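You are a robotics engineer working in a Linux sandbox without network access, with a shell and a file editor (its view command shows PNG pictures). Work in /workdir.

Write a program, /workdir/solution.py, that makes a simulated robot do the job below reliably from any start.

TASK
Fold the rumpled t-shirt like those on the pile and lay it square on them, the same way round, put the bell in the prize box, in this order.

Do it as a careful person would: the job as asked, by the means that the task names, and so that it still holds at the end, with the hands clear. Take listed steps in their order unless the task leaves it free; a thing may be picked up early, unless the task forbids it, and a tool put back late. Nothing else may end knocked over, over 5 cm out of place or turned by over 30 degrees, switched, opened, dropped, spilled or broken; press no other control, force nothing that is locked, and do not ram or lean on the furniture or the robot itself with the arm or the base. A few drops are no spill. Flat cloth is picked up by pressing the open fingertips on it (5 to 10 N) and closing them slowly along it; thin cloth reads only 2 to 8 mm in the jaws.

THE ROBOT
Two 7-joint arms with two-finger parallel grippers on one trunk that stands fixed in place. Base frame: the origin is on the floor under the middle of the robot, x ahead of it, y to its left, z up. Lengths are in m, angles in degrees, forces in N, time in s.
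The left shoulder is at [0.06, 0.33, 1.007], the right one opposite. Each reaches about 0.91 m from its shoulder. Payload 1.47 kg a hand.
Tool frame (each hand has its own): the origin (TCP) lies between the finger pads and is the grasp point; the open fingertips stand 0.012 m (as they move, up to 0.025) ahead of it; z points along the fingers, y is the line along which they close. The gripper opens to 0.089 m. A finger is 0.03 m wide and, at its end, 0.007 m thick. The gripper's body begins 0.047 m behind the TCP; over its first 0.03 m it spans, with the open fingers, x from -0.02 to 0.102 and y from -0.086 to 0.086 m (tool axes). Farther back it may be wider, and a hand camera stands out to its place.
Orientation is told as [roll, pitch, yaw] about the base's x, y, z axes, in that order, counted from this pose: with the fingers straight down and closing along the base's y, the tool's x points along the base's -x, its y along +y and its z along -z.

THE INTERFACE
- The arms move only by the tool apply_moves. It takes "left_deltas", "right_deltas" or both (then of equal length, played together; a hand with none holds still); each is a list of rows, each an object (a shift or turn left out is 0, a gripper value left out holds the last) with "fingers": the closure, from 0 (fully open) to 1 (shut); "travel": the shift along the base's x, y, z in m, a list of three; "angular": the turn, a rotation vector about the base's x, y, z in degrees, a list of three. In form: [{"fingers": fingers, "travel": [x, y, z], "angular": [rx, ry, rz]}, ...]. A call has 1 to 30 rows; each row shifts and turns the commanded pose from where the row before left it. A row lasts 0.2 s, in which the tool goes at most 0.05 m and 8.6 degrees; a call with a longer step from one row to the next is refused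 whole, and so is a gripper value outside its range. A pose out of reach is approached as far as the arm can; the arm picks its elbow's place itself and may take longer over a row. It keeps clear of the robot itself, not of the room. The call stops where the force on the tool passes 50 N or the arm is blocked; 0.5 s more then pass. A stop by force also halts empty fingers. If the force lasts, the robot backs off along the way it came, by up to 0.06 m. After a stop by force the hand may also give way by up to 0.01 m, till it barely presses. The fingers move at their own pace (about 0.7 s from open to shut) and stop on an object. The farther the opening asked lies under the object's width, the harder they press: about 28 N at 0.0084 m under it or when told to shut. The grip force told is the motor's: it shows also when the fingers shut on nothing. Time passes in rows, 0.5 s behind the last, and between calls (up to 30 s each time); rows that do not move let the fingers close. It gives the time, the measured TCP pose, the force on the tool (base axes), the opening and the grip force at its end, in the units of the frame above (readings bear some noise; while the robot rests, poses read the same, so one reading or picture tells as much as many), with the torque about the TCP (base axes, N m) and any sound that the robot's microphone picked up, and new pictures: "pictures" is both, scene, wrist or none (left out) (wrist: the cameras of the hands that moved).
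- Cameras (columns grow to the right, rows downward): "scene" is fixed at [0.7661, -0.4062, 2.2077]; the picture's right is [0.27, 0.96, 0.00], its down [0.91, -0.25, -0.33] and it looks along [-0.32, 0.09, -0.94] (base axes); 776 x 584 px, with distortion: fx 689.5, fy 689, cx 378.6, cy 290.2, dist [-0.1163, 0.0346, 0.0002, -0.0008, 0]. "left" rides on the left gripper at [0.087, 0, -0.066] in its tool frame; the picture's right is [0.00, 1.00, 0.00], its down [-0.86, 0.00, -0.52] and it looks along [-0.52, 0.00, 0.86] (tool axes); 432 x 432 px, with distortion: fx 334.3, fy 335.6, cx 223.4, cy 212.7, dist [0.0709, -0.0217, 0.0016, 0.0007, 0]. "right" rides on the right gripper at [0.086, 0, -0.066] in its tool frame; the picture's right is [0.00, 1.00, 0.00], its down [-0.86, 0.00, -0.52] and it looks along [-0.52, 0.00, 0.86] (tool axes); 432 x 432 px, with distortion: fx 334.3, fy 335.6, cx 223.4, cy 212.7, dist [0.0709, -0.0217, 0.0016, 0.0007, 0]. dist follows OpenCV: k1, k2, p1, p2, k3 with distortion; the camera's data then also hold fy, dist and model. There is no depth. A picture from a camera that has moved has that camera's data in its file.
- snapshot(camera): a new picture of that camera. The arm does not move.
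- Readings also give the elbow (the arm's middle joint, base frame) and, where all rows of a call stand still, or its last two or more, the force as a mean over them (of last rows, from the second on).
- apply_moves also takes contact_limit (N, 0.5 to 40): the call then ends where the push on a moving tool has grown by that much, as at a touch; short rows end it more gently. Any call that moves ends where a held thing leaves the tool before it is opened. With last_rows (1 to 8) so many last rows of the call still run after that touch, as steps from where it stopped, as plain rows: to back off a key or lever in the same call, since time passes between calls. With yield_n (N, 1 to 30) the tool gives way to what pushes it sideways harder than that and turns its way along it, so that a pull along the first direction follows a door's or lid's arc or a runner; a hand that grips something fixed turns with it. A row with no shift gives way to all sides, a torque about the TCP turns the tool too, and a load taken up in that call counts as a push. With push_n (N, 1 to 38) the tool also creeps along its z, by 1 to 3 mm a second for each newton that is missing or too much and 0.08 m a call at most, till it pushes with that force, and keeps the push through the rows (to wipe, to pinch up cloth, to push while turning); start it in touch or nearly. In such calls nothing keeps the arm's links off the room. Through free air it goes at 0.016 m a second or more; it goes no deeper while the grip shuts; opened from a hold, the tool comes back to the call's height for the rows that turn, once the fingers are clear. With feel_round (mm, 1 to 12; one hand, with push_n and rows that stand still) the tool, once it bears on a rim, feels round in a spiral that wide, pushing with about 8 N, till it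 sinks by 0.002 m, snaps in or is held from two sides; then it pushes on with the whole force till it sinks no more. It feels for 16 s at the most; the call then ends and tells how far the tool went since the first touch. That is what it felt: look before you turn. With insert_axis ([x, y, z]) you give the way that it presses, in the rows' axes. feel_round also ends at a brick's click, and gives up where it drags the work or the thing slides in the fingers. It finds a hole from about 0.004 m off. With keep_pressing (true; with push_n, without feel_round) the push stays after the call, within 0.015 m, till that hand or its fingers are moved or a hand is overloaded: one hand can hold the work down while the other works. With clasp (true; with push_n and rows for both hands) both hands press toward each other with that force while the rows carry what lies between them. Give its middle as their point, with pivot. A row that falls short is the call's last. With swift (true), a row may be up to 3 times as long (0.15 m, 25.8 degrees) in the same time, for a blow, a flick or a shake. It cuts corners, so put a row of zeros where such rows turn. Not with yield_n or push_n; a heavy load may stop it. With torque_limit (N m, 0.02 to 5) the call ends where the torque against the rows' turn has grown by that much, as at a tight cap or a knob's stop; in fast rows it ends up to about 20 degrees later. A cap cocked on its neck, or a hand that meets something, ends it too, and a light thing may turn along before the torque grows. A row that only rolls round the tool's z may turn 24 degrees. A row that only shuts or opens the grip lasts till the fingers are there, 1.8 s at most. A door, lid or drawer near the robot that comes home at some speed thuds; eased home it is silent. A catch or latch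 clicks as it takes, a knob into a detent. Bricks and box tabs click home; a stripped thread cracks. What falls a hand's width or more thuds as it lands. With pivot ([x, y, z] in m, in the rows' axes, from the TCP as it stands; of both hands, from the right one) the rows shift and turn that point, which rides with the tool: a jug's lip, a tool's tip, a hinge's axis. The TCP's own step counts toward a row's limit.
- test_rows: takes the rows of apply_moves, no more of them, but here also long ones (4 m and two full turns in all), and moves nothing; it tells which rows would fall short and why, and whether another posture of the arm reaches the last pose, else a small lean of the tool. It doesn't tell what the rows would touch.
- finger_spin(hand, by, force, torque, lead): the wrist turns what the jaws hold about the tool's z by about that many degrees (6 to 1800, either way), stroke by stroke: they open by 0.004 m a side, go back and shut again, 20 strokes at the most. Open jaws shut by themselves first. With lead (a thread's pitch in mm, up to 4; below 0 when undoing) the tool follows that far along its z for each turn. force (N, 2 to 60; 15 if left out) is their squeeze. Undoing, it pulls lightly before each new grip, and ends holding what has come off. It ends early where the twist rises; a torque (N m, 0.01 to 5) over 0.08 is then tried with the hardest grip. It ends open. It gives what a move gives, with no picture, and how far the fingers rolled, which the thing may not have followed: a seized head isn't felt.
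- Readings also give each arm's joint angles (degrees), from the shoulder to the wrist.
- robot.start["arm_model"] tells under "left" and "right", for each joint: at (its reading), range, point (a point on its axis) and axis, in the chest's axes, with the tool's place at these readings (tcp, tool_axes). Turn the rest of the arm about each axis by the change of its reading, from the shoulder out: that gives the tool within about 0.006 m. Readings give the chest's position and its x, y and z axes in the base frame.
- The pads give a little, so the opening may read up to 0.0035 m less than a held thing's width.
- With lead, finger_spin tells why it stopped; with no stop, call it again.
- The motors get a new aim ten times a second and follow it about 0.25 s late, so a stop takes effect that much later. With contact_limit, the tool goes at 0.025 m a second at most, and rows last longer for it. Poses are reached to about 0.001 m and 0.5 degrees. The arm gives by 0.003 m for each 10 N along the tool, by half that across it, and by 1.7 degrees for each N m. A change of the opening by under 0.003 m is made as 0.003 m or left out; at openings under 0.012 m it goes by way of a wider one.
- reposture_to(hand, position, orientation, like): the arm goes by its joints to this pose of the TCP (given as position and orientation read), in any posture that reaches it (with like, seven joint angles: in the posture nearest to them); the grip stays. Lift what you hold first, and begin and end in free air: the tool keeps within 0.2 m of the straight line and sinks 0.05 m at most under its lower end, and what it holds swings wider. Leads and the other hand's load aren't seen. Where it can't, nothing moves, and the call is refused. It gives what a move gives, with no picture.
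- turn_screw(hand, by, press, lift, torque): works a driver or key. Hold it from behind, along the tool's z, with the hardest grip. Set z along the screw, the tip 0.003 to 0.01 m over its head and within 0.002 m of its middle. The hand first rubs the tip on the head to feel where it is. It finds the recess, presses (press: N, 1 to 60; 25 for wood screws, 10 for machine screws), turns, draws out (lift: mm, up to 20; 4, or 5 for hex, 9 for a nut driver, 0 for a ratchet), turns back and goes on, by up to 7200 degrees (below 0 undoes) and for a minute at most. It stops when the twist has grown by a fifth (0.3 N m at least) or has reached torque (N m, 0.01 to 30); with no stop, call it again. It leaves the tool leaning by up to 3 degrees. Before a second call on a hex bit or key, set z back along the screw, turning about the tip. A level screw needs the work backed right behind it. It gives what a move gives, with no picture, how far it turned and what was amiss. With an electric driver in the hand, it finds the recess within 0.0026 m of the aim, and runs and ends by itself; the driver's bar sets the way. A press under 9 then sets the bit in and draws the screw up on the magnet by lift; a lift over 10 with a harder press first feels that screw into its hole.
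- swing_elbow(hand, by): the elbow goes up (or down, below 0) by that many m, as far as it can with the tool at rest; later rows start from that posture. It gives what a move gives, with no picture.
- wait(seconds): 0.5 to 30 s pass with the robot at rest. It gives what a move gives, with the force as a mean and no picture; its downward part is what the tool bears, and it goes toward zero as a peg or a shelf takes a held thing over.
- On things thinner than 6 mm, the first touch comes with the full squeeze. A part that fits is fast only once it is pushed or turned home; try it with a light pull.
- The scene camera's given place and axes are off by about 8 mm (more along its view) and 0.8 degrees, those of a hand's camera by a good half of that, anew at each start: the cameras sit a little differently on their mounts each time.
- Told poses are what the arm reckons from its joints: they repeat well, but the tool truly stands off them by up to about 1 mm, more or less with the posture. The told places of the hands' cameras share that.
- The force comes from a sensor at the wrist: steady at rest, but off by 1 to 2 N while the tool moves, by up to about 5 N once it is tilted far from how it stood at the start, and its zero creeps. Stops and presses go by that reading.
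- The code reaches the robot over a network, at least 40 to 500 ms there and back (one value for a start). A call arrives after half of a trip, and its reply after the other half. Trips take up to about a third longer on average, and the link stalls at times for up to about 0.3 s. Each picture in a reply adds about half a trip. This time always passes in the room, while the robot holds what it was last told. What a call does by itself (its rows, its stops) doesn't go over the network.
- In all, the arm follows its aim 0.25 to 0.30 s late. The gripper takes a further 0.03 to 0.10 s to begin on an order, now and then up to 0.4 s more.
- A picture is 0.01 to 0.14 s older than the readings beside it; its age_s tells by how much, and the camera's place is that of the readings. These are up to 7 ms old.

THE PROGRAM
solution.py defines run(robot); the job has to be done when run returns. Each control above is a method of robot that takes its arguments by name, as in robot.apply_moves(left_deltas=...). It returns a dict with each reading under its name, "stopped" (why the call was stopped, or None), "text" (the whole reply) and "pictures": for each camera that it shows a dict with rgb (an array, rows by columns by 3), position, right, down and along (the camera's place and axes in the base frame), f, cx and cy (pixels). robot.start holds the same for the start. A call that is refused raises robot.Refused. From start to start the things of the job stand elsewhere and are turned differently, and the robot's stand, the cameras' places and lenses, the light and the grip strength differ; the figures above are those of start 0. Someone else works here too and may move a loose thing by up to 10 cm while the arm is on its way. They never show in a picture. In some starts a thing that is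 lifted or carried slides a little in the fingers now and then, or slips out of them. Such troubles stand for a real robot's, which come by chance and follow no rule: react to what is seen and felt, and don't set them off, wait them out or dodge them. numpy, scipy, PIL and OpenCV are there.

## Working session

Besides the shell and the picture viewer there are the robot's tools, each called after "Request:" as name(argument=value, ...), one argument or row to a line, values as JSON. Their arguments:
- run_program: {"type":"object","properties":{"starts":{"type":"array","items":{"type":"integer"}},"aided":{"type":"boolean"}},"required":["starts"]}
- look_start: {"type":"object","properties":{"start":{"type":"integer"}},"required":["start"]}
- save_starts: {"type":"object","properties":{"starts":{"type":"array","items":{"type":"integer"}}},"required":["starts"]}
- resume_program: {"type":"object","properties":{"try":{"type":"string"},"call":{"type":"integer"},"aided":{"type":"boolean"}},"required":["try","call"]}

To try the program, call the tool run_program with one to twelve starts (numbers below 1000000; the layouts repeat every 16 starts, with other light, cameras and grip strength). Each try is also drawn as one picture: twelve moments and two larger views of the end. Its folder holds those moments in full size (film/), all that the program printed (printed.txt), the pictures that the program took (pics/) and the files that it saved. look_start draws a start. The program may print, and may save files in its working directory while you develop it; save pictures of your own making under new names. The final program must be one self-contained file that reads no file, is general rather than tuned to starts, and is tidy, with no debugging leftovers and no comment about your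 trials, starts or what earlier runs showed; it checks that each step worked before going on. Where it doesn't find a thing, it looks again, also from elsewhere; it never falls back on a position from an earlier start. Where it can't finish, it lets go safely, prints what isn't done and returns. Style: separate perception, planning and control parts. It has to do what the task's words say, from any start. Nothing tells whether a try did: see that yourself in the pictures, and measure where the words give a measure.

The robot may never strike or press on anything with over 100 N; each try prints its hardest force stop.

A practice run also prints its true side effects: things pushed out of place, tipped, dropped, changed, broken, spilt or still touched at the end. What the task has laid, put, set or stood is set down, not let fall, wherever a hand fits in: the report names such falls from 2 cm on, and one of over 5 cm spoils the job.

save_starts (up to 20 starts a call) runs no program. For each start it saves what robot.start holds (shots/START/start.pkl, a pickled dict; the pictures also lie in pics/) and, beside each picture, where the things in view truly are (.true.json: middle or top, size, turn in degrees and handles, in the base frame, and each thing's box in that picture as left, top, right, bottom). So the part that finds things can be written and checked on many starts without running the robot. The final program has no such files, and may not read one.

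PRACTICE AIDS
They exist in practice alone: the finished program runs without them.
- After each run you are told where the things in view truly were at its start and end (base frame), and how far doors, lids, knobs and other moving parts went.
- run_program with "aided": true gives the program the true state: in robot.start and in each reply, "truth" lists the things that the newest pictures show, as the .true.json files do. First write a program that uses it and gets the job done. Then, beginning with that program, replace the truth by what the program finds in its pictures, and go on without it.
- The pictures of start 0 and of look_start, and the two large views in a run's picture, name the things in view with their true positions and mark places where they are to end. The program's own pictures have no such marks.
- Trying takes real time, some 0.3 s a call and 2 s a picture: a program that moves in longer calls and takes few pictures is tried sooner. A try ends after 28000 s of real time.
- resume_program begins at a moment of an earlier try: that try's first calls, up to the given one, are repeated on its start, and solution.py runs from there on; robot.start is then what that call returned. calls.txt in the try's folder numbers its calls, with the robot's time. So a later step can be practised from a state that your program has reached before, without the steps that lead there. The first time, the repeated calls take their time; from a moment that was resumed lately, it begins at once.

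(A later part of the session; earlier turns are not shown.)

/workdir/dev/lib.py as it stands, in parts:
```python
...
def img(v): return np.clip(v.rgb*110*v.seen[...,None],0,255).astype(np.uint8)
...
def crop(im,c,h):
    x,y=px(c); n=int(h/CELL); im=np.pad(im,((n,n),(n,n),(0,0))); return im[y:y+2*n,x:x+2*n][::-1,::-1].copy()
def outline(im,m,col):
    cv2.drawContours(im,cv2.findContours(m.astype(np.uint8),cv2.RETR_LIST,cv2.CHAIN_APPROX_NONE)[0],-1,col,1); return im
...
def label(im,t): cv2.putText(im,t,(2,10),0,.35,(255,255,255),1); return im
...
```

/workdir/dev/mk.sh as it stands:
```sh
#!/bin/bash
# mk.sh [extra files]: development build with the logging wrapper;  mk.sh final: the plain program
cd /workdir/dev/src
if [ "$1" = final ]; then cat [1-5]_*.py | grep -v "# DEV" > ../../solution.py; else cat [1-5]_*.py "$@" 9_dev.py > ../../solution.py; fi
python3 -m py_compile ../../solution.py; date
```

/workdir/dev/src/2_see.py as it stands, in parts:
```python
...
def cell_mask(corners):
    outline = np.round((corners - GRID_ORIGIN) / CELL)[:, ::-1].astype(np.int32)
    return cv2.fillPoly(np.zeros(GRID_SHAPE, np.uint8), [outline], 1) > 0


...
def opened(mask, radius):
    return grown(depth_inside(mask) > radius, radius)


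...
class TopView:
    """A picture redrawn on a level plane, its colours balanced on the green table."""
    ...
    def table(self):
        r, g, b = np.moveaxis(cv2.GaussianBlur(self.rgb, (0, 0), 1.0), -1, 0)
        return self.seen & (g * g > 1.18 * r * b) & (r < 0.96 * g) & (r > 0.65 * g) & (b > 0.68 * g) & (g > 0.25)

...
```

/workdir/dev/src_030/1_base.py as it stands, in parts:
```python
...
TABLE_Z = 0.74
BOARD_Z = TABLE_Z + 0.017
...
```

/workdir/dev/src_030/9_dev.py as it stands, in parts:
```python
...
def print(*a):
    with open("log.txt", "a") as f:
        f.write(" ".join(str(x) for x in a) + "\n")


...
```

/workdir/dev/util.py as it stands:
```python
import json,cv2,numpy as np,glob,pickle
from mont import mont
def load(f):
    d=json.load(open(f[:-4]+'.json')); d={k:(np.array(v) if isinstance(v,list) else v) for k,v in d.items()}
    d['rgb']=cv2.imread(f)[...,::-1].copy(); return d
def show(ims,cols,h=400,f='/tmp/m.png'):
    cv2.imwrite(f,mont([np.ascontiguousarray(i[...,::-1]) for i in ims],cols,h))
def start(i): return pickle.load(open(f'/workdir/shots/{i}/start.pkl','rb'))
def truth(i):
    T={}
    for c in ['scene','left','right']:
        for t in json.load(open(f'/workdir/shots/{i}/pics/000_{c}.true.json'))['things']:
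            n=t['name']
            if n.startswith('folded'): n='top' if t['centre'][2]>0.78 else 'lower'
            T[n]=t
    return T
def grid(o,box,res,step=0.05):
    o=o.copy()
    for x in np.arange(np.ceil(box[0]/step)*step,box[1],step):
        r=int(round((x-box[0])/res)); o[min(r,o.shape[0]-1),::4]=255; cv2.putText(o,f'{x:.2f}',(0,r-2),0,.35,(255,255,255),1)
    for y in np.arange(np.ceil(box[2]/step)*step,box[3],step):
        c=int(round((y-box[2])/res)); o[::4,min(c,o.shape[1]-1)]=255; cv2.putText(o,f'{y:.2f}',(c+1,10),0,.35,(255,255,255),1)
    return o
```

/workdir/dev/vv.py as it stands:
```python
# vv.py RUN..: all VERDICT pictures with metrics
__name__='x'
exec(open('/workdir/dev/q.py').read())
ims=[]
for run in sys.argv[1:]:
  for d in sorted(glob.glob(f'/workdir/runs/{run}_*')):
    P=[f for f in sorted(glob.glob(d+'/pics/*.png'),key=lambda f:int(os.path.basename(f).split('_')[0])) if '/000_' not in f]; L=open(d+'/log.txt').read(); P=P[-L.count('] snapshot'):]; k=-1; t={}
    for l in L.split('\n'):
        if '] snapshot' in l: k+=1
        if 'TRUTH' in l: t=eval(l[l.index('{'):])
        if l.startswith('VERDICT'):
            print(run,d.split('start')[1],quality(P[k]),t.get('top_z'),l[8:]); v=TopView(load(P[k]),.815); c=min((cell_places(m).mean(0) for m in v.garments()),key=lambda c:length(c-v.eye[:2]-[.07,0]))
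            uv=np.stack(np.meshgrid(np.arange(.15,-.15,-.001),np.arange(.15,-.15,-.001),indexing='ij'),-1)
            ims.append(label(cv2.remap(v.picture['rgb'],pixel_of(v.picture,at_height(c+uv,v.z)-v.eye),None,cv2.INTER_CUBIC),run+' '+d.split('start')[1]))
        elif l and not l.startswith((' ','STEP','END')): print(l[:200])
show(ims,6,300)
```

```bash
cd /workdir/dev; cat > t.py <<'E'
exec(open('/workdir/dev/lib.py').read())
R=[]
for i in range(5000,5060):
    p=start(i)['pictures']; v=TopView(p['scene'],TABLE_Z+.02,False); zone=cell_mask(np.array([(.3,.3),(.8,.3),(.8,-.6),(.3,-.6)]))&v.table()
    g=v.rgb[...,1][zone]; casts=[]
    for c in ('scene','left','right'):
        a=p[c]['rgb'].reshape(-1,3).astype(float)+2; k=(a[:,1]**2>1.15*a[:,0]*a[:,2])&(a[:,0]<1.1*a[:,1])&(a[:,2]>.55*a[:,1]); m=np.median(a[k],0); casts+=[m[0]/m[2]]
    R.append((round(float(np.percentile(g,98)/np.percentile(g,25)),2),i,i%16,np.round(casts,2).tolist()))
print(*sorted(R)[-10:],sep='\n'); print(*sorted(R,key=lambda r:max(r[3][1:]))[-3:],*sorted(R,key=lambda r:min(r[3][1:]))[:3],sep='\n')
E
python3 t.py 2>/dev/null; ./mk.sh
```

```text
(1.53, 5038, 14, [1.27, 1.15, 1.11])
(1.54, 5023, 15, [1.04, 1.04, 1.08])
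(1.58, 5018, 10, [1.21, 1.22, 1.24])
(1.58, 5057, 1, [1.14, 1.13, 1.06])
(1.61, 5044, 4, [1.14, 1.05, 1.12])
(1.62, 5012, 4, [1.28, 1.25, 1.3])
(1.62, 5028, 4, [1.21, 1.23, 1.11])
(1.71, 5045, 5, [1.07, 1.07, 1.21])
(1.9, 5036, 12, [1.21, 1.23, 1.19])
(2.11, 5049, 9, [1.03, 0.97, 0.97])
(1.35, 5055, 15, [1.18, 1.2, 1.3])
(1.39, 5048, 8, [1.12, 1.21, 1.34])
(1.49, 5059, 3, [1.33, 1.25, 1.41])
(1.26, 5043, 3, [1.19, 1.08, 0.85])
(1.39, 5042, 2, [0.97, 1.1, 0.91])
(1.43, 5008, 0, [0.99, 0.97, 1.02])
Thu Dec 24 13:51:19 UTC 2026
```

Request:
run_program(
  starts=[5049,5036,5045,5012,5057,5018,5023,5038,5059,5043,5048,99],
)

```text
start 5049: the program ran to its end; ended at 345 s after 136 calls; force stops 0; side effects: none; picture: runs/034_start5049/film.png
truly, at the start (base frame, m): yellow t-shirt middle [0.672, 0.491, 0.775], its own corners (two of the hem, then the upper outer ends) [[0.612, 0.467, 0.741], [0.663, 0.514, 0.741], [0.78, 0.48, 0.741], [0.696, 0.453, 0.741]], the middle of its top edge [0.688, 0.469, 0.816], 17% lying open; bell middle [0.273, -0.196, 0.773], turned 142.0 degrees; club box top [0.321, -0.364, 0.761], turned -90.0 degrees; folded yellow t-shirt middle [0.55, -0.317, 0.788], turned -84.0 degrees; folded yellow t-shirt middle [0.562, -0.308, 0.767], turned -87.0 degrees; t-shirt board middle [0.555, -0.314, 0.748], turned -85.0 degrees; prize board middle [0.32, -0.301, 0.748], turned -90.0 degrees; prize box middle [0.321, -0.364, 0.774], turned -90.0 degrees; red reflector middle [0.331, -0.409, 0.772], turned -4.0 degrees
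truly, at the end (base frame, m): yellow t-shirt middle [0.539, -0.315, 0.816], its own corners (two of the hem, then the upper outer ends) [[0.647, -0.257, 0.8], [0.628, -0.347, 0.815], [0.576, -0.345, 0.816], [0.591, -0.307, 0.812]], the middle of its top edge [0.675, -0.302, 0.797], 28% lying open; bell middle [0.331, -0.338, 0.777], turned 45.0 degrees; club box top [0.321, -0.364, 0.761], turned -90.0 degrees; red reflector middle [0.331, -0.409, 0.772], turned -4.0 degrees; blue plug middle [0.505, -0.671, 0.746], turned 0.0 degrees

start 5036: the program ran to its end; ended at 323 s after 133 calls; force stops 0; side effects: none; picture: runs/034_start5036/film.png
truly, at the start (base frame, m): yellow t-shirt middle [0.642, 0.441, 0.775], its own corners (two of the hem, then the upper outer ends) [[0.577, 0.432, 0.741], [0.638, 0.465, 0.741], [0.744, 0.406, 0.741], [0.656, 0.398, 0.741]], the middle of its top edge [0.652, 0.416, 0.816], 17% lying open; bell middle [0.404, -0.119, 0.773], turned -33.0 degrees; club box top [0.36, -0.301, 0.761], turned -95.0 degrees; folded yellow t-shirt middle [0.596, -0.251, 0.788], turned -89.0 degrees; folded yellow t-shirt middle [0.604, -0.247, 0.767], turned -92.0 degrees; t-shirt board middle [0.601, -0.248, 0.748], turned -90.0 degrees; prize board middle [0.366, -0.238, 0.748], turned -95.0 degrees; prize box middle [0.36, -0.301, 0.774], turned -95.0 degrees; red reflector middle [0.367, -0.347, 0.772], turned -9.0 degrees
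truly, at the end (base frame, m): yellow t-shirt middle [0.588, -0.25, 0.813], its own corners (two of the hem, then the upper outer ends) [[0.711, -0.191, 0.806], [0.71, -0.336, 0.818], [0.647, -0.242, 0.805], [0.603, -0.244, 0.812]], the middle of its top edge [0.711, -0.252, 0.801], 28% lying open; bell middle [0.37, -0.277, 0.777], turned 38.0 degrees; club box top [0.361, -0.301, 0.761], turned -95.0 degrees

start 5045: the program ran to its end; ended at 338 s after 148 calls; force stops 0; side effects: none; picture: runs/034_start5045/film.png
truly, at the start (base frame, m): yellow t-shirt middle [0.674, 0.185, 0.775], its own corners (two of the hem, then the upper outer ends) [[0.615, 0.156, 0.741], [0.663, 0.207, 0.741], [0.781, 0.183, 0.741], [0.701, 0.149, 0.741]], the middle of its top edge [0.691, 0.164, 0.816], 17% lying open; bell middle [0.275, -0.418, 0.773], turned -135.0 degrees; club box top [0.317, -0.58, 0.761], turned -86.0 degrees; folded yellow t-shirt middle [0.54, -0.492, 0.788], turned -85.0 degrees; folded yellow t-shirt middle [0.553, -0.483, 0.767], turned -87.0 degrees
truly, at the end (base frame, m): yellow t-shirt middle [0.534, -0.486, 0.81], its own corners (two of the hem, then the upper outer ends) [[0.656, -0.419, 0.807], [0.66, -0.553, 0.81], [0.575, -0.456, 0.804], [0.588, -0.502, 0.806]], the middle of its top edge [0.65, -0.481, 0.807], 28% lying open; bell middle [0.317, -0.56, 0.777], turned 130.0 degrees; club box top [0.317, -0.58, 0.761], turned -86.0 degrees; red reflector middle [0.33, -0.624, 0.772], turned 0.0 degrees; prize box middle [0.317, -0.58, 0.774], turned -86.0 degrees; prize board middle [0.312, -0.517, 0.748], turned -86.0 degrees
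truly, parts that move: light switch rocker turns from -7 (shut) to 7 (open) degrees: 7 at the start, 7 to 7 on the way, 7 at the end

start 5012: the program ran to its end; ended at 875 s after 323 calls; force stops 0; side effects: none; picture: runs/034_start5012/film.png
truly, at the start (base frame, m): yellow t-shirt middle [0.6, 0.616, 0.775], its own corners (two of the hem, then the upper outer ends) [[0.546, 0.579, 0.741], [0.586, 0.636, 0.741], [0.707, 0.629, 0.741], [0.632, 0.583, 0.741]], the middle of its top edge [0.62, 0.598, 0.816], 17% lying open; bell middle [0.282, 0.034, 0.773], turned -123.0 degrees; club box top [0.316, -0.122, 0.761], turned -93.0 degrees; prize board middle [0.319, -0.059, 0.748], turned -93.0 degrees; prize box middle [0.316, -0.122, 0.774], turned -93.0 degrees; folded yellow t-shirt middle [0.548, -0.114, 0.788], turned -83.0 degrees; red reflector middle [0.323, -0.167, 0.772], turned -7.0 degrees; folded yellow t-shirt middle [0.56, -0.104, 0.767], turned -85.0 degrees; t-shirt board middle [0.554, -0.111, 0.748], turned -84.0 degrees
truly, at the end (base frame, m): yellow t-shirt middle [0.539, -0.119, 0.813], its own corners (two of the hem, then the upper outer ends) [[0.663, -0.063, 0.809], [0.668, -0.166, 0.814], [0.587, -0.112, 0.804], [0.596, -0.142, 0.825]], the middle of its top edge [0.656, -0.113, 0.808], 28% lying open; bell middle [0.315, -0.105, 0.777], turned -89.0 degrees; club box top [0.316, -0.122, 0.761], turned -93.0 degrees

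start 5057: the program ran to its end; ended at 448 s after 166 calls; force stops 0; side effects: none; picture: runs/034_start5057/film.png
truly, at the start (base frame, m): yellow t-shirt middle [0.767, 0.396, 0.775], its own corners (two of the hem, then the upper outer ends) [[0.72, 0.351, 0.741], [0.75, 0.414, 0.741], [0.87, 0.428, 0.741], [0.804, 0.37, 0.741]], the middle of its top edge [0.79, 0.382, 0.816], 17% lying open; bell middle [0.39, -0.21, 0.773], turned 10.0 degrees; club box top [0.374, -0.394, 0.761], turned -88.0 degrees; prize board middle [0.371, -0.331, 0.748], turned -88.0 degrees; prize box middle [0.374, -0.394, 0.774], turned -88.0 degrees; folded yellow t-shirt middle [0.595, -0.353, 0.788], turned -89.0 degrees; folded yellow t-shirt middle [0.603, -0.348, 0.767], turned -91.0 degrees; red reflector middle [0.386, -0.438, 0.772], turned -2.0 degrees; t-shirt board middle [0.6, -0.35, 0.748], turned -90.0 degrees
truly, at the end (base frame, m): yellow t-shirt middle [0.588, -0.345, 0.812], its own corners (two of the hem, then the upper outer ends) [[0.713, -0.271, 0.812], [0.72, -0.404, 0.812], [0.63, -0.336, 0.812], [0.62, -0.323, 0.803]], the middle of its top edge [0.7, -0.357, 0.805], 27% lying open; bell middle [0.377, -0.38, 0.777], turned -93.0 degrees; club box top [0.374, -0.394, 0.761], turned -88.0 degrees; red reflector middle [0.386, -0.438, 0.772], turned -2.0 degrees

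start 5018: the program ran to its end; ended at 472 s after 204 calls; force stops 0; side effects: none; picture: runs/034_start5018/film.png
truly, at the start (base frame, m): yellow t-shirt middle [0.659, 0.441, 0.775], its own corners (two of the hem, then the upper outer ends) [[0.601, 0.411, 0.741], [0.648, 0.463, 0.741], [0.767, 0.442, 0.741], [0.687, 0.406, 0.741]], the middle of its top edge [0.677, 0.421, 0.816], 17% lying open; bell middle [0.383, -0.195, 0.773], turned 33.0 degrees; club box top [0.418, -0.337, 0.761], turned -93.0 degrees; prize board middle [0.421, -0.274, 0.748], turned -93.0 degrees; folded yellow t-shirt middle [0.641, -0.309, 0.788], turned -86.0 degrees; folded yellow t-shirt middle [0.653, -0.301, 0.767], turned -88.0 degrees; prize box middle [0.418, -0.337, 0.774], turned -93.0 degrees; t-shirt board middle [0.647, -0.306, 0.748], turned -87.0 degrees; red reflector middle [0.425, -0.383, 0.772], turned -7.0 degrees
truly, at the end (base frame, m): yellow t-shirt middle [0.636, -0.261, 0.81], its own corners (two of the hem, then the upper outer ends) [[0.759, -0.218, 0.802], [0.758, -0.359, 0.812], [0.688, -0.244, 0.803], [0.682, -0.3, 0.808]], the middle of its top edge [0.757, -0.247, 0.806], 29% lying open; bell middle [0.418, -0.316, 0.777], turned 96.0 degrees; club box top [0.418, -0.337, 0.761], turned -94.0 degrees
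truly, parts that move: light switch rocker turns from -7 (shut) to 7 (open) degrees: 7 at the start, 7 to 7 on the way, 7 at the end

start 5023: the program ran to its end; ended at 344 s after 148 calls; force stops 0; side effects: none; picture: runs/034_start5023/film.png
truly, at the start (base frame, m): yellow t-shirt middle [0.676, 0.444, 0.775], its own corners (two of the hem, then the upper outer ends) [[0.618, 0.414, 0.741], [0.665, 0.466, 0.741], [0.784, 0.446, 0.741], [0.704, 0.409, 0.741]], the middle of its top edge [0.694, 0.424, 0.816], 17% lying open; bell middle [0.389, -0.053, 0.754], turned 176.0 degrees; club box top [0.366, -0.305, 0.761], turned -94.0 degrees; folded yellow t-shirt middle [0.598, -0.248, 0.788], turned -88.0 degrees; folded yellow t-shirt middle [0.607, -0.243, 0.767], turned -91.0 degrees; t-shirt board middle [0.604, -0.246, 0.748], turned -89.0 degrees; prize board middle [0.37, -0.242, 0.748], turned -94.0 degrees; prize box middle [0.366, -0.305, 0.774], turned -94.0 degrees
truly, at the end (base frame, m): yellow t-shirt middle [0.593, -0.255, 0.81], its own corners (two of the hem, then the upper outer ends) [[0.716, -0.212, 0.813], [0.715, -0.324, 0.808], [0.643, -0.236, 0.803], [0.641, -0.287, 0.811]], the middle of its top edge [0.713, -0.254, 0.808], 28% lying open; bell middle [0.368, -0.287, 0.775], turned -137.0 degrees; club box top [0.366, -0.305, 0.761], turned -94.0 degrees

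start 5038: the program ran to its end; ended at 408 s after 169 calls; force stops 0; side effects: none; picture: runs/034_start5038/film.png
truly, at the start (base frame, m): yellow t-shirt middle [0.775, 0.467, 0.775], its own corners (two of the hem, then the upper outer ends) [[0.709, 0.467, 0.741], [0.775, 0.492, 0.741], [0.871, 0.418, 0.741], [0.783, 0.422, 0.741]], the middle of its top edge [0.781, 0.44, 0.816], 17% lying open; bell middle [0.327, -0.229, 0.759], turned -107.0 degrees; club box top [0.43, -0.377, 0.761], turned -85.0 degrees; prize board middle [0.425, -0.314, 0.748], turned -85.0 degrees; prize box middle [0.43, -0.377, 0.774], turned -85.0 degrees; folded yellow t-shirt middle [0.646, -0.326, 0.788], turned -85.0 degrees; folded yellow t-shirt middle [0.658, -0.319, 0.767], turned -88.0 degrees; red reflector middle [0.444, -0.421, 0.772], turned 1.0 degrees; t-shirt board middle [0.651, -0.323, 0.748], turned -87.0 degrees
truly, at the end (base frame, m): yellow t-shirt middle [0.646, -0.321, 0.811], its own corners (two of the hem, then the upper outer ends) [[0.758, -0.269, 0.805], [0.769, -0.39, 0.808], [0.683, -0.311, 0.826], [0.7, -0.326, 0.804]], the middle of its top edge [0.762, -0.325, 0.802], 28% lying open; bell middle [0.422, -0.362, 0.777], turned 159.0 degrees; club box top [0.43, -0.377, 0.761], turned -85.0 degrees

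start 5059: the program ran to its end; ended at 371 s after 164 calls; force stops 0; side effects: none; picture: runs/034_start5059/film.png
truly, at the start (base frame, m): yellow t-shirt middle [0.567, 0.306, 0.775], its own corners (two of the hem, then the upper outer ends) [[0.521, 0.259, 0.741], [0.549, 0.323, 0.741], [0.669, 0.34, 0.741], [0.605, 0.281, 0.741]], the middle of its top edge [0.59, 0.292, 0.816], 17% lying open; bell middle [0.231, -0.294, 0.756], turned 121.0 degrees; club box top [0.323, -0.421, 0.761], turned -89.0 degrees; prize board middle [0.322, -0.358, 0.748], turned -89.0 degrees; prize box middle [0.323, -0.421, 0.774], turned -89.0 degrees; folded yellow t-shirt middle [0.542, -0.405, 0.788], turned -86.0 degrees
truly, at the end (base frame, m): yellow t-shirt middle [0.539, -0.402, 0.811], its own corners (two of the hem, then the upper outer ends) [[0.656, -0.314, 0.81], [0.667, -0.458, 0.809], [0.578, -0.374, 0.803], [0.59, -0.435, 0.814]], the middle of its top edge [0.657, -0.396, 0.801], 29% lying open; bell middle [0.329, -0.407, 0.777], turned 37.0 degrees; club box top [0.323, -0.421, 0.761], turned -89.0 degrees; red reflector middle [0.334, -0.466, 0.772], turned -3.0 degrees; prize box middle [0.323, -0.421, 0.774], turned -89.0 degrees

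start 5043: the program ran to its end; ended at 363 s after 160 calls; force stops 0; side effects: none; picture: runs/034_start5043/film.png
truly, at the start (base frame, m): yellow t-shirt middle [0.567, 0.306, 0.775], its own corners (two of the hem, then the upper outer ends) [[0.521, 0.259, 0.741], [0.549, 0.323, 0.741], [0.669, 0.341, 0.741], [0.604, 0.281, 0.741]], the middle of its top edge [0.59, 0.292, 0.816], 17% lying open; bell middle [0.231, -0.294, 0.756], turned 121.0 degrees; club box top [0.323, -0.421, 0.761], turned -89.0 degrees; prize board middle [0.322, -0.358, 0.748], turned -89.0 degrees; folded yellow t-shirt middle [0.542, -0.405, 0.788], turned -86.0 degrees; folded yellow t-shirt middle [0.554, -0.398, 0.767], turned -89.0 degrees; prize box middle [0.323, -0.421, 0.774], turned -89.0 degrees; t-shirt board middle [0.548, -0.402, 0.748], turned -87.0 degrees; red reflector middle [0.334, -0.466, 0.772], turned -3.0 degrees
truly, at the end (base frame, m): yellow t-shirt middle [0.539, -0.401, 0.811], its own corners (two of the hem, then the upper outer ends) [[0.664, -0.332, 0.811], [0.662, -0.465, 0.808], [0.575, -0.417, 0.831], [0.574, -0.4, 0.803]], the middle of its top edge [0.656, -0.402, 0.805], 28% lying open; bell middle [0.332, -0.405, 0.777], turned 39.0 degrees; club box top [0.323, -0.421, 0.761], turned -89.0 degrees; red reflector middle [0.334, -0.466, 0.772], turned -3.0 degrees; prize box middle [0.323, -0.421, 0.774], turned -89.0 degrees

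start 5048: the program ran to its end; ended at 1548 s after 573 calls; force stops 0; side effects: none; picture: runs/034_start5048/film.png
truly, at the start (base frame, m): yellow t-shirt middle [0.674, 0.107, 0.775], its own corners (two of the hem, then the upper outer ends) [[0.623, 0.067, 0.741], [0.659, 0.127, 0.741], [0.78, 0.129, 0.741], [0.709, 0.078, 0.741]], the middle of its top edge [0.696, 0.091, 0.816], 17% lying open; bell middle [0.317, -0.41, 0.773], turned -111.0 degrees; club box top [0.364, -0.583, 0.761], turned -88.0 degrees; prize board middle [0.362, -0.52, 0.748], turned -88.0 degrees; prize box middle [0.364, -0.583, 0.774], turned -88.0 degrees; folded yellow t-shirt middle [0.595, -0.553, 0.788], turned -89.0 degrees; red reflector middle [0.375, -0.627, 0.772], turned -2.0 degrees; folded yellow t-shirt middle [0.603, -0.548, 0.767], turned -91.0 degrees; t-shirt board middle [0.6, -0.55, 0.748], turned -90.0 degrees
truly, at the end (base frame, m): yellow t-shirt middle [0.599, -0.545, 0.812], its own corners (two of the hem, then the upper outer ends) [[0.724, -0.456, 0.816], [0.726, -0.612, 0.804], [0.615, -0.538, 0.806], [0.641, -0.535, 0.829]], the middle of its top edge [0.718, -0.549, 0.806], 28% lying open; bell middle [0.362, -0.559, 0.777], turned 106.0 degrees; club box top [0.364, -0.583, 0.761], turned -88.0 degrees; red reflector middle [0.375, -0.627, 0.772], turned -2.0 degrees; prize box middle [0.364, -0.583, 0.774], turned -88.0 degrees; prize board middle [0.362, -0.52, 0.748], turned -88.0 degrees

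start 99: the program ran to its end; ended at 421 s after 168 calls; force stops 0; side effects: none; picture: runs/034_start99/film.png
truly, at the start (base frame, m): yellow t-shirt middle [0.567, 0.306, 0.775], its own corners (two of the hem, then the upper outer ends) [[0.521, 0.259, 0.741], [0.549, 0.323, 0.741], [0.669, 0.341, 0.741], [0.604, 0.281, 0.741]], the middle of its top edge [0.59, 0.292, 0.816], 17% lying open; bell middle [0.231, -0.294, 0.756], turned 121.0 degrees; folded yellow t-shirt middle [0.542, -0.405, 0.788], turned -86.0 degrees; prize board middle [0.322, -0.358, 0.748], turned -89.0 degrees; folded yellow t-shirt middle [0.554, -0.398, 0.767], turned -89.0 degrees; t-shirt board middle [0.548, -0.402, 0.748], turned -87.0 degrees; prize box middle [0.323, -0.421, 0.774], turned -89.0 degrees; red reflector middle [0.334, -0.466, 0.772], turned -3.0 degrees
truly, at the end (base frame, m): yellow t-shirt middle [0.54, -0.4, 0.81], its own corners (two of the hem, then the upper outer ends) [[0.665, -0.352, 0.802], [0.657, -0.445, 0.809], [0.603, -0.405, 0.806], [0.579, -0.435, 0.811]], the middle of its top edge [0.657, -0.38, 0.806], 28% lying open; bell middle [0.331, -0.403, 0.777], turned 10.0 degrees; club box top [0.322, -0.417, 0.761], turned -89.0 degrees; red reflector middle [0.333, -0.462, 0.772], turned -3.0 degrees; prize box middle [0.322, -0.417, 0.774], turned -89.0 degrees
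truly, parts that move: light switch rocker turns from -7 (shut) to 7 (open) degrees: 7 at the start, 7 to 7 on the way, 7 at the end
```

```bash
cd /workdir/dev; python3 rv.py 034 160 1 | sed 's/<beyond[^>]*>/V/g'; sed -i 's/        if l.startswith(.VERDICT.):/        if l.startswith("VERDICT") and P[k] not in seen:\n            seen.add(P[k])/; s/^ims=\[\]/ims=[]; seen=set()/; /elif l and not/d' vv.py; python3 vv.py 034 | cut -c4-
```

```text
99 (L3) boe:.33 bte:.70 bts:.76 bth:.77 <The left arm keeps its posture: a move was refused (it found no way there; nothing moved).> fs:.92 ss:.88 s:.95 V V <END real 1801> sim 420
5012 (L4) boe:.32 bte:.68 <the right hand holds no cloth.> boe:.69 bte:.65 bts:.68 bth:.73 <the left hand fell short of its aim.> <The left arm keeps its posture: a move was refused (it found no way there; nothing moved).> boe:.93 bte:.27 <AWKWARD> bte:.47 bte:.71 boe:.70 bte:.54 bth:.72 <the left hand fell short of its aim.> boe:.93 bte:.66 bts:.71 bth:.76 <The left arm keeps its posture: a move was refused (it found no way there; nothing moved).> fs:.94 ss:.92 s:.94 <Withdrawing the right arm by its joints: the right hand fell short of its aim.> V V <END real 4171> sim 874
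5018 (L10) boe:.32 bte:.73 bts:.77 bth:.73 fs:.94 ss:.92 s:.95 <the pile's board did not slide as far as it was pushed.> s:.95 s:.95 s:.95 V V <Not done: the pile's board is not back in its place.> <END real 1929> sim 472
5023 (L15) boe:.31 bte:.65 bts:.77 bth:.73 fs:.93 ss:.94 s:.95 V V <END real 1790> sim 344
5036 (L12) boe:.30 bte:.66 bth:.72 fs:.90 ss:.95 s:.94 V V <END real 1641> sim 322
5038 (L14) boe:.30 bte:.72 bth:.73 fs:.94 ss:.93 s:.95 V V V V <END real 1772> sim 407
5043 (L3) boe:.33 bte:.74 bts:.77 bth:.74 <Withdrawing the right arm by its joints: the right hand fell short of its aim.> fs:.92 ss:.92 s:.93 V V <END real 1619> sim 363
5045 (L5) boe:.32 bte:.67 bth:.71 fs:.93 ss:.93 s:.94 V V <END real 1506> sim 338
5048 (L8) boe:.33 bte:.74 bts:.77 bth:.75 fs:.92 ss:.91 s:.94 <a move was stopped (stopped in row 1 (right hand): the arm was blocked (arm near the robot> boe:.54 bte:.70 bts:.75 bth:.76 boe:.92 bte:.65 bts:.75 bth:.78 fs:.91 ss:.91 s:.93 <a move was stopped (stopped in row 2 (right hand): the arm was blocked (arm near the robot> boe:.60 bte:.79 boe:.68 bte:.63 bts:.70 bth:.83 boe:.91 bte:.59 bts:.72 bth:.82 fs:.91 ss:.92 s:.94 V V <END real 6618> sim 1548
5049 (L9) boe:.31 bte:.66 bth:.73 fs:.91 ss:.89 s:.93 V V <END real 1568> sim 345
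5057 (L1) boe:.31 bte:.72 bts:.76 bth:.74 fs:.93 ss:.93 s:.95 V V <END real 1974> sim 448
5059 (L3) boe:.33 bte:.70 bts:.77 bth:.74 <Withdrawing the right arm by its joints: the right hand fell short of its aim.> fs:.92 ss:.91 s:.94 V V <END real 1738> sim 371
 5012 size 255x225 fill 0.88 W 196 203 211 223 223 collar w106 o-1 bike w122 o+7 None beyond [[14, 14], [5, -2]] out 4 ink 939 5
 5012 size 255x227 fill 0.87 W 195 203 213 219 227 collar w106 o-0 bike w122 o+8 None beyond [[13, 16], [5, -2]] out 4 ink 980 5
 5018 size 257x232 fill 0.88 W 200 204 214 228 230 collar w105 o+16 bike w120 o+6 None beyond [[9, 4], [4, 4]] out 8 ink 1025 12
 5023 size 253x235 fill 0.85 W 196 200 214 224 234 collar w109 o+7 bike w109 o+4 None beyond [[8, 21], [10, 1]] out 6 ink 664 5
 5023 size 255x229 fill 0.86 W 196 200 212 218 228 collar w107 o+5 bike w107 o+2 None beyond [[9, 17], [10, 1]] out 6 ink 668 8
 5036 size 254x226 fill 0.86 W 196 194 202 210 222 collar w94 o+8 bike w114 o+3 None beyond [[10, 9], [6, 5]] out 6 ink 841 4
 5036 size 255x220 fill 0.87 W 194 194 202 210 218 collar w101 o+1 bike w114 o+2 None beyond [[11, 7], [6, 1]] out 6 ink 847 2
 5038 size 243x242 fill 0.85 W 192 202 218 234 242 collar w112 o-9 bike w119 o-6 None beyond [[4, 14], [5, 17]] out 7 ink 1206 7
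 5038 size 243x234 fill 0.87 W 192 202 214 226 234 collar w109 o-9 bike w118 o-8 None beyond [[4, 10], [5, 16]] out 7 ink 1209 7
 5038 size 243x234 fill 0.87 W 192 202 214 226 234 collar w108 o-10 bike w118 o-8 None beyond [[4, 10], [5, 16]] out 6 ink 1180 7
 5038 size 243x230 fill 0.87 W 192 202 214 218 230 collar w108 o-10 bike w118 o-8 None beyond [[4, 7], [3, 14]] out 6 ink 1195 6
 5043 size 251x219 fill 0.90 W 190 202 210 214 216 collar w106 o-3 bike w122 o+2 None beyond [[6, 6], [6, 1]] out 6 ink 1198 3
 5045 size 247x230 fill 0.88 W 196 204 218 228 226 collar w114 o-2 bike w118 o-2 None beyond [[6, 4], [6, 16]] out 6 ink 765 5
 5045 size 248x226 fill 0.89 W 196 200 218 220 224 collar w112 o-2 bike w118 o+2 None beyond [[8, 6], [4, 9]] out 6 ink 752 3
 5048 size 249x231 fill 0.86 W 192 202 214 224 230 collar w103 o-8 bike w122 o-1 None beyond [[3, 8], [7, 10]] out 4 ink 818 8
 5048 size 247x226 fill 0.87 W 192 202 210 216 222 collar w142 o+12 bike w120 o-3 None beyond [[3, 6], [7, 10]] out 4 ink 802 8
 5049 size 256x220 fill 0.89 W 205 204 215 219 211 collar w86 o-10 bike w118 o-2 None beyond [[10, 4], [6, 10]] out 1 ink 1176 5
 5049 size 254x217 fill 0.90 W 204 204 214 212 210 collar w82 o-6 bike w118 o-4 None beyond [[10, 3], [6, 5]] out 3 ink 1170 4
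 5057 size 249x220 fill 0.87 W 189 197 205 213 219 collar w140 o+2 bike w120 o+0 None beyond [[7, 9], [7, -1]] out 6 ink 1185 9
 5057 size 254x214 fill 0.87 W 186 198 204 208 214 collar w133 o+3 bike w119 o-8 None beyond [[7, 5], [7, 1]] out 6 ink 1190 9
 5059 size 249x230 fill 0.87 W 199 205 215 225 227 collar w112 o-9 bike w124 o-7 None beyond [[4, 4], [7, 13]] out 7 ink 1206 7
 5059 size 250x225 fill 0.89 W 198 205 215 221 223 collar w113 o-7 bike w124 o-4 None beyond [[4, 5], [7, 8]] out 7 ink 1220 7
 99 size 247x226 fill 0.88 W 193 201 217 225 218 collar w108 o+15 bike w120 o+14 None beyond [[5, 11], [8, 6]] out 6 ink 1123 9
 99 size 246x221 fill 0.90 W 190 201 215 215 216 collar w107 o+12 bike w117 o+10 None beyond [[3, 5], [8, 6]] out 6 ink 1117 9
```

View /tmp/m.png

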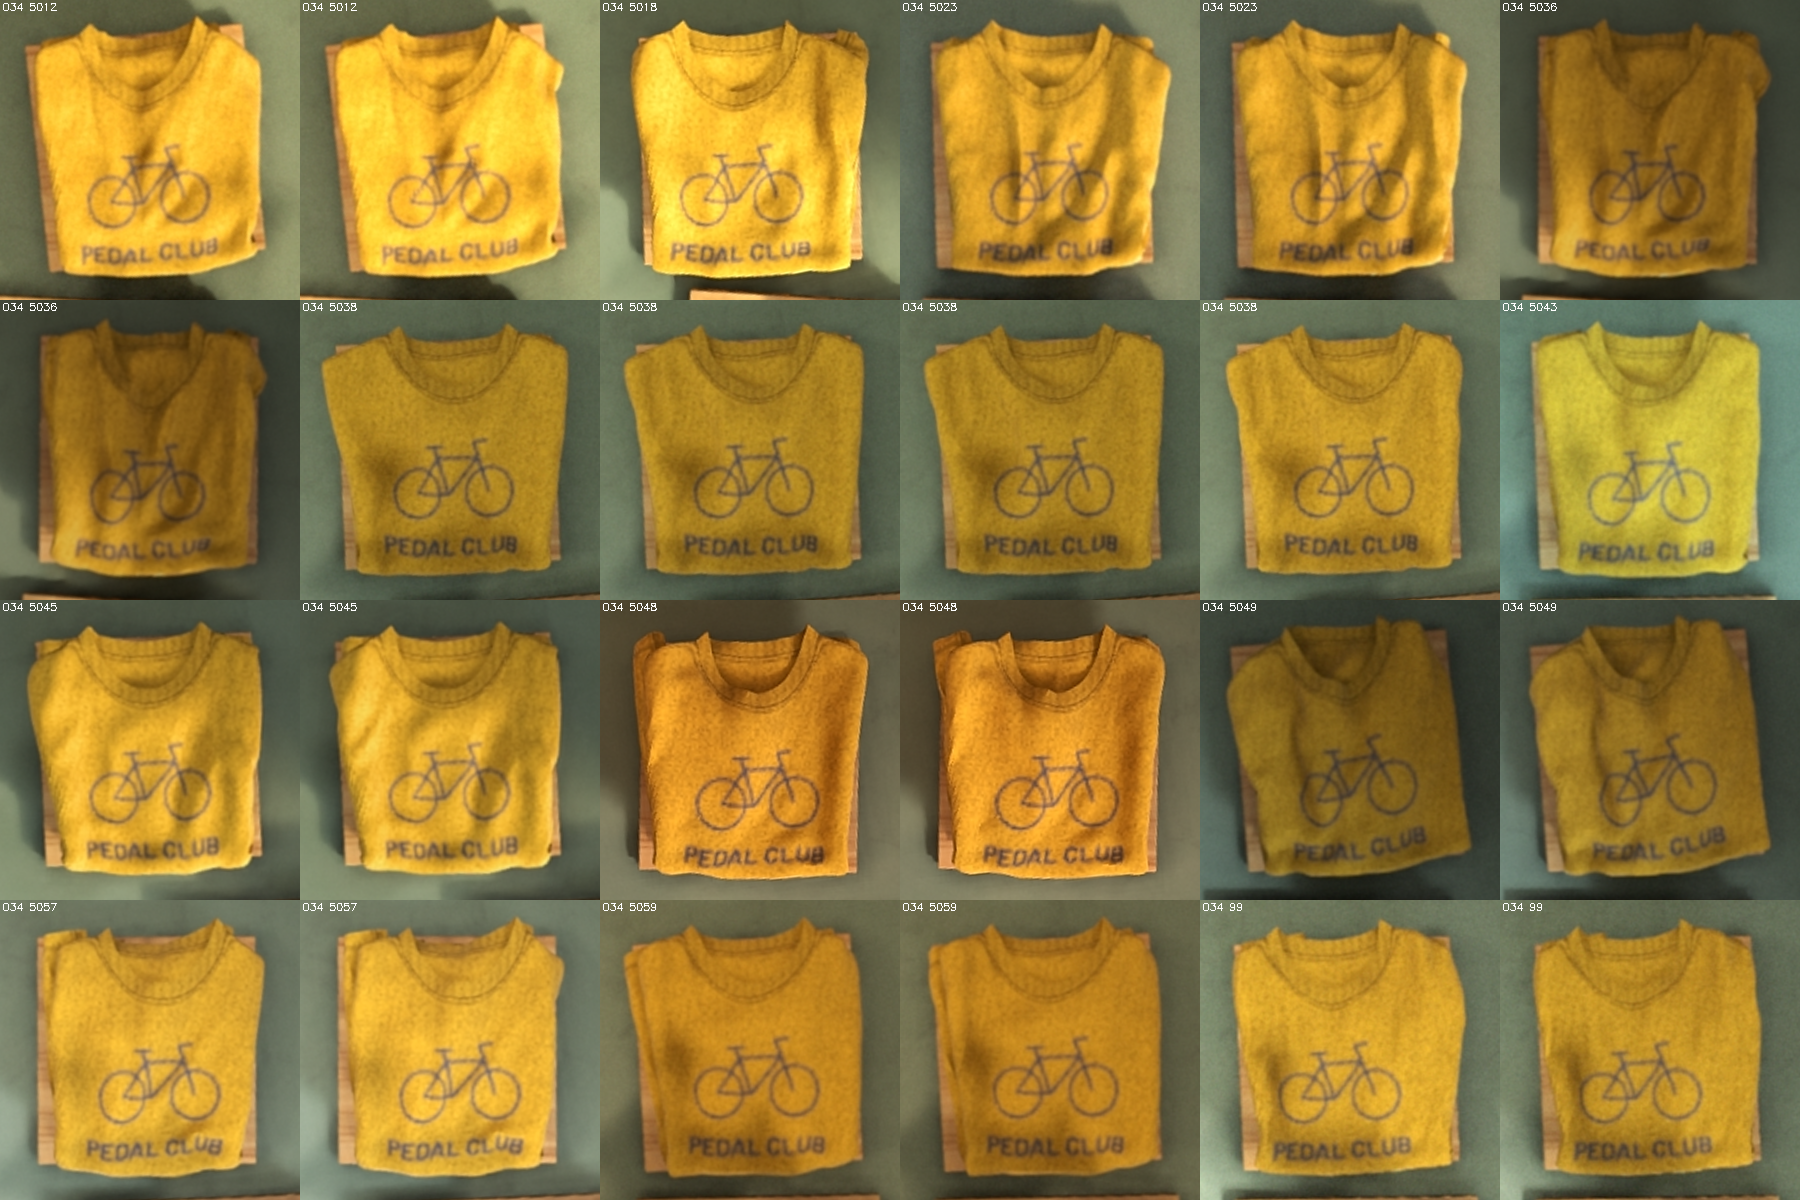

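```bash
cd /workdir/dev; grep "   pile" ../runs/034_start5018/log.txt | sed -E 's/([0-9]\.[0-9]{3})[0-9]+/\1/g; s/Frame\(origin=array|array|Pile//g' | cut -c1-200; grep -B7 -A3 "Trying again: a move was stopped" ../runs/034_start5048/log.txt | cut -c1-420 | sed 's/ rt=[0-9]*//; s/[a-z_]*>//g'
cat > t.py <<'E'
exec(open('/workdir/dev/lib.py').read())
d='/workdir/runs/034_start5018'
P=[f for f in sorted(glob.glob(d+'/pics/*.png'),key=lambda f:int(os.path.basename(f).split('_')[0])) if '/000_' not in f]; k=-1; ims=[]; F=[P[2]]
for l in open(d+'/log.txt'):
    if '] snapshot' in l: k+=1
    if l.startswith('   pile'): F.append(P[k])
for f in F[:1]+F[2:6]:
    v=TopView(load(f),BOARD_Z); im=img(v); outline(im,v.table(),(255,255,255)); outline(im,opened(v.seen&~v.table(),.03),(255,0,0)); ims.append(label(crop(im,(.6,-.3),.36),f[-13:]))
cv2.imwrite('/tmp/m.png',np.hstack(ims)[...,::-1])
E
python3 t.py
```

```text
   pile (frame=([ 0.642, -0.305]), angle=-3.691), size=([0.247, 0.227]), board=([ 0.568, -0.287]), angle=-3.691), board_size=([0.437, 0.290]), print_top=np.float64(-0.002))
   pile (frame=([ 0.640, -0.308]), angle=2.726), size=([0.247, 0.227]), board=([ 0.644, -0.305]), angle=2.726), board_size=([0.437, 0.290]), print_top=np.float64(-0.002))
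   pile (frame=([ 0.643, -0.237]), angle=2.021), size=([0.247, 0.227]), board=([ 0.647, -0.234]), angle=2.021), board_size=([0.437, 0.290]), print_top=np.float64(-0.002))
   pile (frame=([ 0.643, -0.236]), angle=2.082), size=([0.247, 0.227]), board=([ 0.647, -0.233 ]), angle=2.082), board_size=([0.437, 0.290]), print_top=np.float64(-0.002))
   pile (frame=([ 0.644, -0.224 ]), angle=1.636), size=([0.247, 0.227]), board=([ 0.649, -0.221]), angle=1.636), board_size=([0.437, 0.290]), print_top=np.float64(-0.002))
   pile (frame=([ 0.644, -0.223]), angle=1.507), size=([0.247, 0.227]), board=([ 0.649, -0.220]), angle=1.507), board_size=([0.437, 0.290]), print_top=np.float64(-0.002))
   pile (frame=([ 0.646, -0.210]), angle=1.123), size=([0.247, 0.227]), board=([ 0.650, -0.208]), angle=1.123), board_size=([0.437, 0.290]), print_top=np.float64(-0.002))
   pile (frame=([ 0.645, -0.210]), angle=1.332), size=([0.247, 0.227]), board=([ 0.649, -0.207]), angle=1.332), board_size=([0.437, 0.290]), print_top=np.float64(-0.002))
   pile (frame=([ 0.645, -0.259]), angle=1.801), size=([0.247, 0.227]), board=([ 0.565, -0.268]), angle=1.801), board_size=([0.437, 0.290]), print_top=np.float64(-0.002))
   pile (frame=([ 0.645, -0.260]), angle=1.725), size=([0.247, 0.227]), board=([ 0.566, -0.268]), angle=1.725), board_size=([0.437, 0.290]), print_top=np.float64(-0.002))
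   pile (frame=([ 0.645, -0.259]), angle=1.735), size=([0.247, 0.227]), board=([ 0.566, -0.268]), angle=1.735), board_size=([0.437, 0.290]), print_top=np.float64(-0.002))
   pile (frame=([ 0.645, -0.260]), angle=1.725), size=([0.247, 0.227]), board=([ 0.566, -0.268]), angle=1.725), board_size=([0.437, 0.290]), print_top=np.float64(-0.002))
  [113] move t=288 | l [0.625,0.138,0.756] [55,-22,0] w=49.9 F=[0.2,-0.4,-0.2] q=[-15,51,36,85,-8,60,71] | r [0.574,0.068,0.756] [55,22,0] w=49.9 F=[0.1,-0.6,-0.1] q=[8,42,30,106,-30,18,-1] 
  [114] pinch t=291 | l [0.625,0.134,0.75] [55,-22,-1] w=7.0 F=[0.5,-0.3,8.6] q=[-15,52,36,85,-8,58,71] | r [0.578,0.074,0.75] [56,22,0] w=7.4 F=[-0.4,-1.3,7.9] q=[9,44,29,104,-30,18,-1] 
  [115] move t=293 | l [0.62,0.139,1.019] [55,-27,0] w=6.6 F=[0.2,-0.4,-0.6] q=[-13,42,41,56,0,97,76] | r [0.576,0.069,1.02] [55,27,0] w=7.0 F=[0.4,-0.2,-0.2] q=[-7,20,49,97,-9,45,-14] 
  [116] move t=297 | l [0.754,-0.236,1.059] [89,-28,-56] w=6.2 F=[-0.2,-0.3,-0.1] q=[37,56,5,46,-22,19,128] | r [0.752,-0.326,1.058] [89,27,-52] w=6.2 F=[0.2,-0.7,-0.2] q=[-62,26,66,106,33,19,-139] 
  [117] move t=303 | l [0.489,-0.231,0.819] [89,-27,-40] w=6.2 F=[0.5,-0.2,0.6] q=[82,42,-34,111,-16,-14,161] | r [0.488,-0.324,0.818] [89,27,-40] w=6.2 F=[0.5,-0.1,0.7] q=[-106,45,92,162,31,-9,-156] 
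  [118] set_opening t=304 | l [0.489,-0.231,0.818] [89,-27,-40] w=28.5 F=[-0.1,0.2,0.3] q=[82,42,-34,111,-16,-14,161] | r [0.487,-0.324,0.818] [89,27,-40] w=28.5 F=[0.2,-0.5,0.5] q=[-106,45,92,162,31,-9,-156] 
  [119] move t=306 | l [0.489,-0.232,0.818] [89,-27,-40] w=28.5 F=[-0.6,-0.1,0.3] q=[82,42,-34,111,-16,-14,161] | r [0.487,-0.323,0.818] [89,27,-40] w=28.5 F=[0.0,-0.5,0.4] q=[-105,46,94,160,47,-9,-169] stopped in row 1 (right hand): the arm was blocked (arm near the robot's body); the commanded pose is now the measured one
Trying again: a move was stopped (stopped in row 1 (right hand): the arm was blocked (arm near the robot's body); the commanded pose is now the measured one).
  [120] set_opening t=307 | l [0.489,-0.231,0.818] [89,-27,-40] w=60.5 F=[-0.4,0.4,0.3] q=[82,42,-34,111,-16,-14,161] | r [0.487,-0.324,0.818] [89,27,-40] w=60.5 F=[0.1,-0.6,0.4] q=[-105,46,94,160,47,-9,-169] 
  [121] move t=311 | r [0.23,-0.692,1.077] [-65,0,0] w=60.5 F=[0.4,-0.4,-0.1] q=[-160,42,123,108,-34,96,31] 
  [122] reposture t=315 | r [0.229,-0.692,1.077] [-65,0,0] w=60.5 F=[0.2,-0.4,-0.2] q=[-61,-15,-4,110,-1,84,1] 
--
  [304] move t=827 | l [0.591,0.108,0.756] [74,-22,0] w=49.5 F=[0.3,-0.4,0.0] q=[-13,40,33,103,2,43,85] | r [0.566,0.026,0.755] [73,22,0] w=49.9 F=[0.2,-0.4,0.0] q=[-2,41,36,110,-16,21,-36] 
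  [305] pinch t=829 | l [0.591,0.103,0.75] [73,-22,0] w=5.9 F=[0.0,-0.1,7.9] q=[-12,41,32,103,2,42,85] | r [0.569,0.032,0.749] [73,22,0] w=6.2 F=[0.4,-0.1,8.1] q=[-1,42,35,109,-16,20,-36] 
  [306] move t=832 | l [0.588,0.107,1.021] [74,-27,1] w=5.5 F=[0.4,-0.5,-0.8] q=[-19,23,39,84,13,78,89] | r [0.565,0.028,1.02] [74,27,0] w=6.2 F=[0.5,-0.2,-1.3] q=[-19,18,55,99,3,50,-44] 
  [307] move t=836 | l [0.757,-0.229,1.058] [89,-29,-56] w=5.1 F=[-0.1,0.0,-0.2] q=[35,55,7,48,-24,18,129] | r [0.757,-0.32,1.058] [89,27,-52] w=5.9 F=[0.2,0.0,-0.1] q=[-60,26,64,105,32,19,-138] 
  [308] move t=840 | l [0.494,-0.226,0.819] [90,-27,-40] w=5.1 F=[0.5,-0.4,0.6] q=[81,42,-34,112,-17,-14,161] | r [0.491,-0.318,0.818] [89,27,-40] w=5.5 F=[1.0,-0.2,0.3] q=[-104,45,91,162,29,-10,-154] 
  [309] set_opening t=841 | l [0.494,-0.226,0.819] [90,-27,-40] w=28.5 F=[0.0,-0.1,0.1] q=[81,42,-34,112,-17,-14,161] | r [0.492,-0.318,0.818] [89,27,-40] w=28.5 F=[0.4,-0.4,0.1] q=[-104,45,91,162,29,-10,-154] 
  [310] move t=843 | l [0.491,-0.228,0.82] [89,-27,-40] w=28.5 F=[-0.7,-1.1,0.2] q=[81,42,-34,112,-17,-14,161] | r [0.491,-0.32,0.817] [90,27,-40] w=28.5 F=[0.1,-0.2,-0.1] q=[-103,46,94,160,46,-10,-168] stopped in row 2 (right hand): the arm was blocked (arm near the robot's body); the commanded pose is now the measured one
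Trying again: a move was stopped (stopped in row 2 (right hand): the arm was blocked (arm near the robot's body); the commanded pose is now the measured one).
  [311] set_opening t=845 | l [0.493,-0.225,0.819] [90,-27,-40] w=60.5 F=[-0.2,-0.2,0.2] q=[81,42,-34,112,-17,-14,161] | r [0.491,-0.32,0.817] [89,27,-40] w=60.5 F=[0.0,-0.4,0.3] q=[-103,46,94,159,46,-10,-168] 
  [312] move t=848 | r [0.23,-0.692,1.077] [-65,0,0] w=60.5 F=[0.6,0.0,-0.4] q=[-161,41,123,108,-34,96,31] 
  [313] reposture t=853 | r [0.229,-0.693,1.077] [-65,0,0] w=60.5 F=[0.4,0.1,-0.3] q=[-60,-15,-4,110,-1,84,1] 
```

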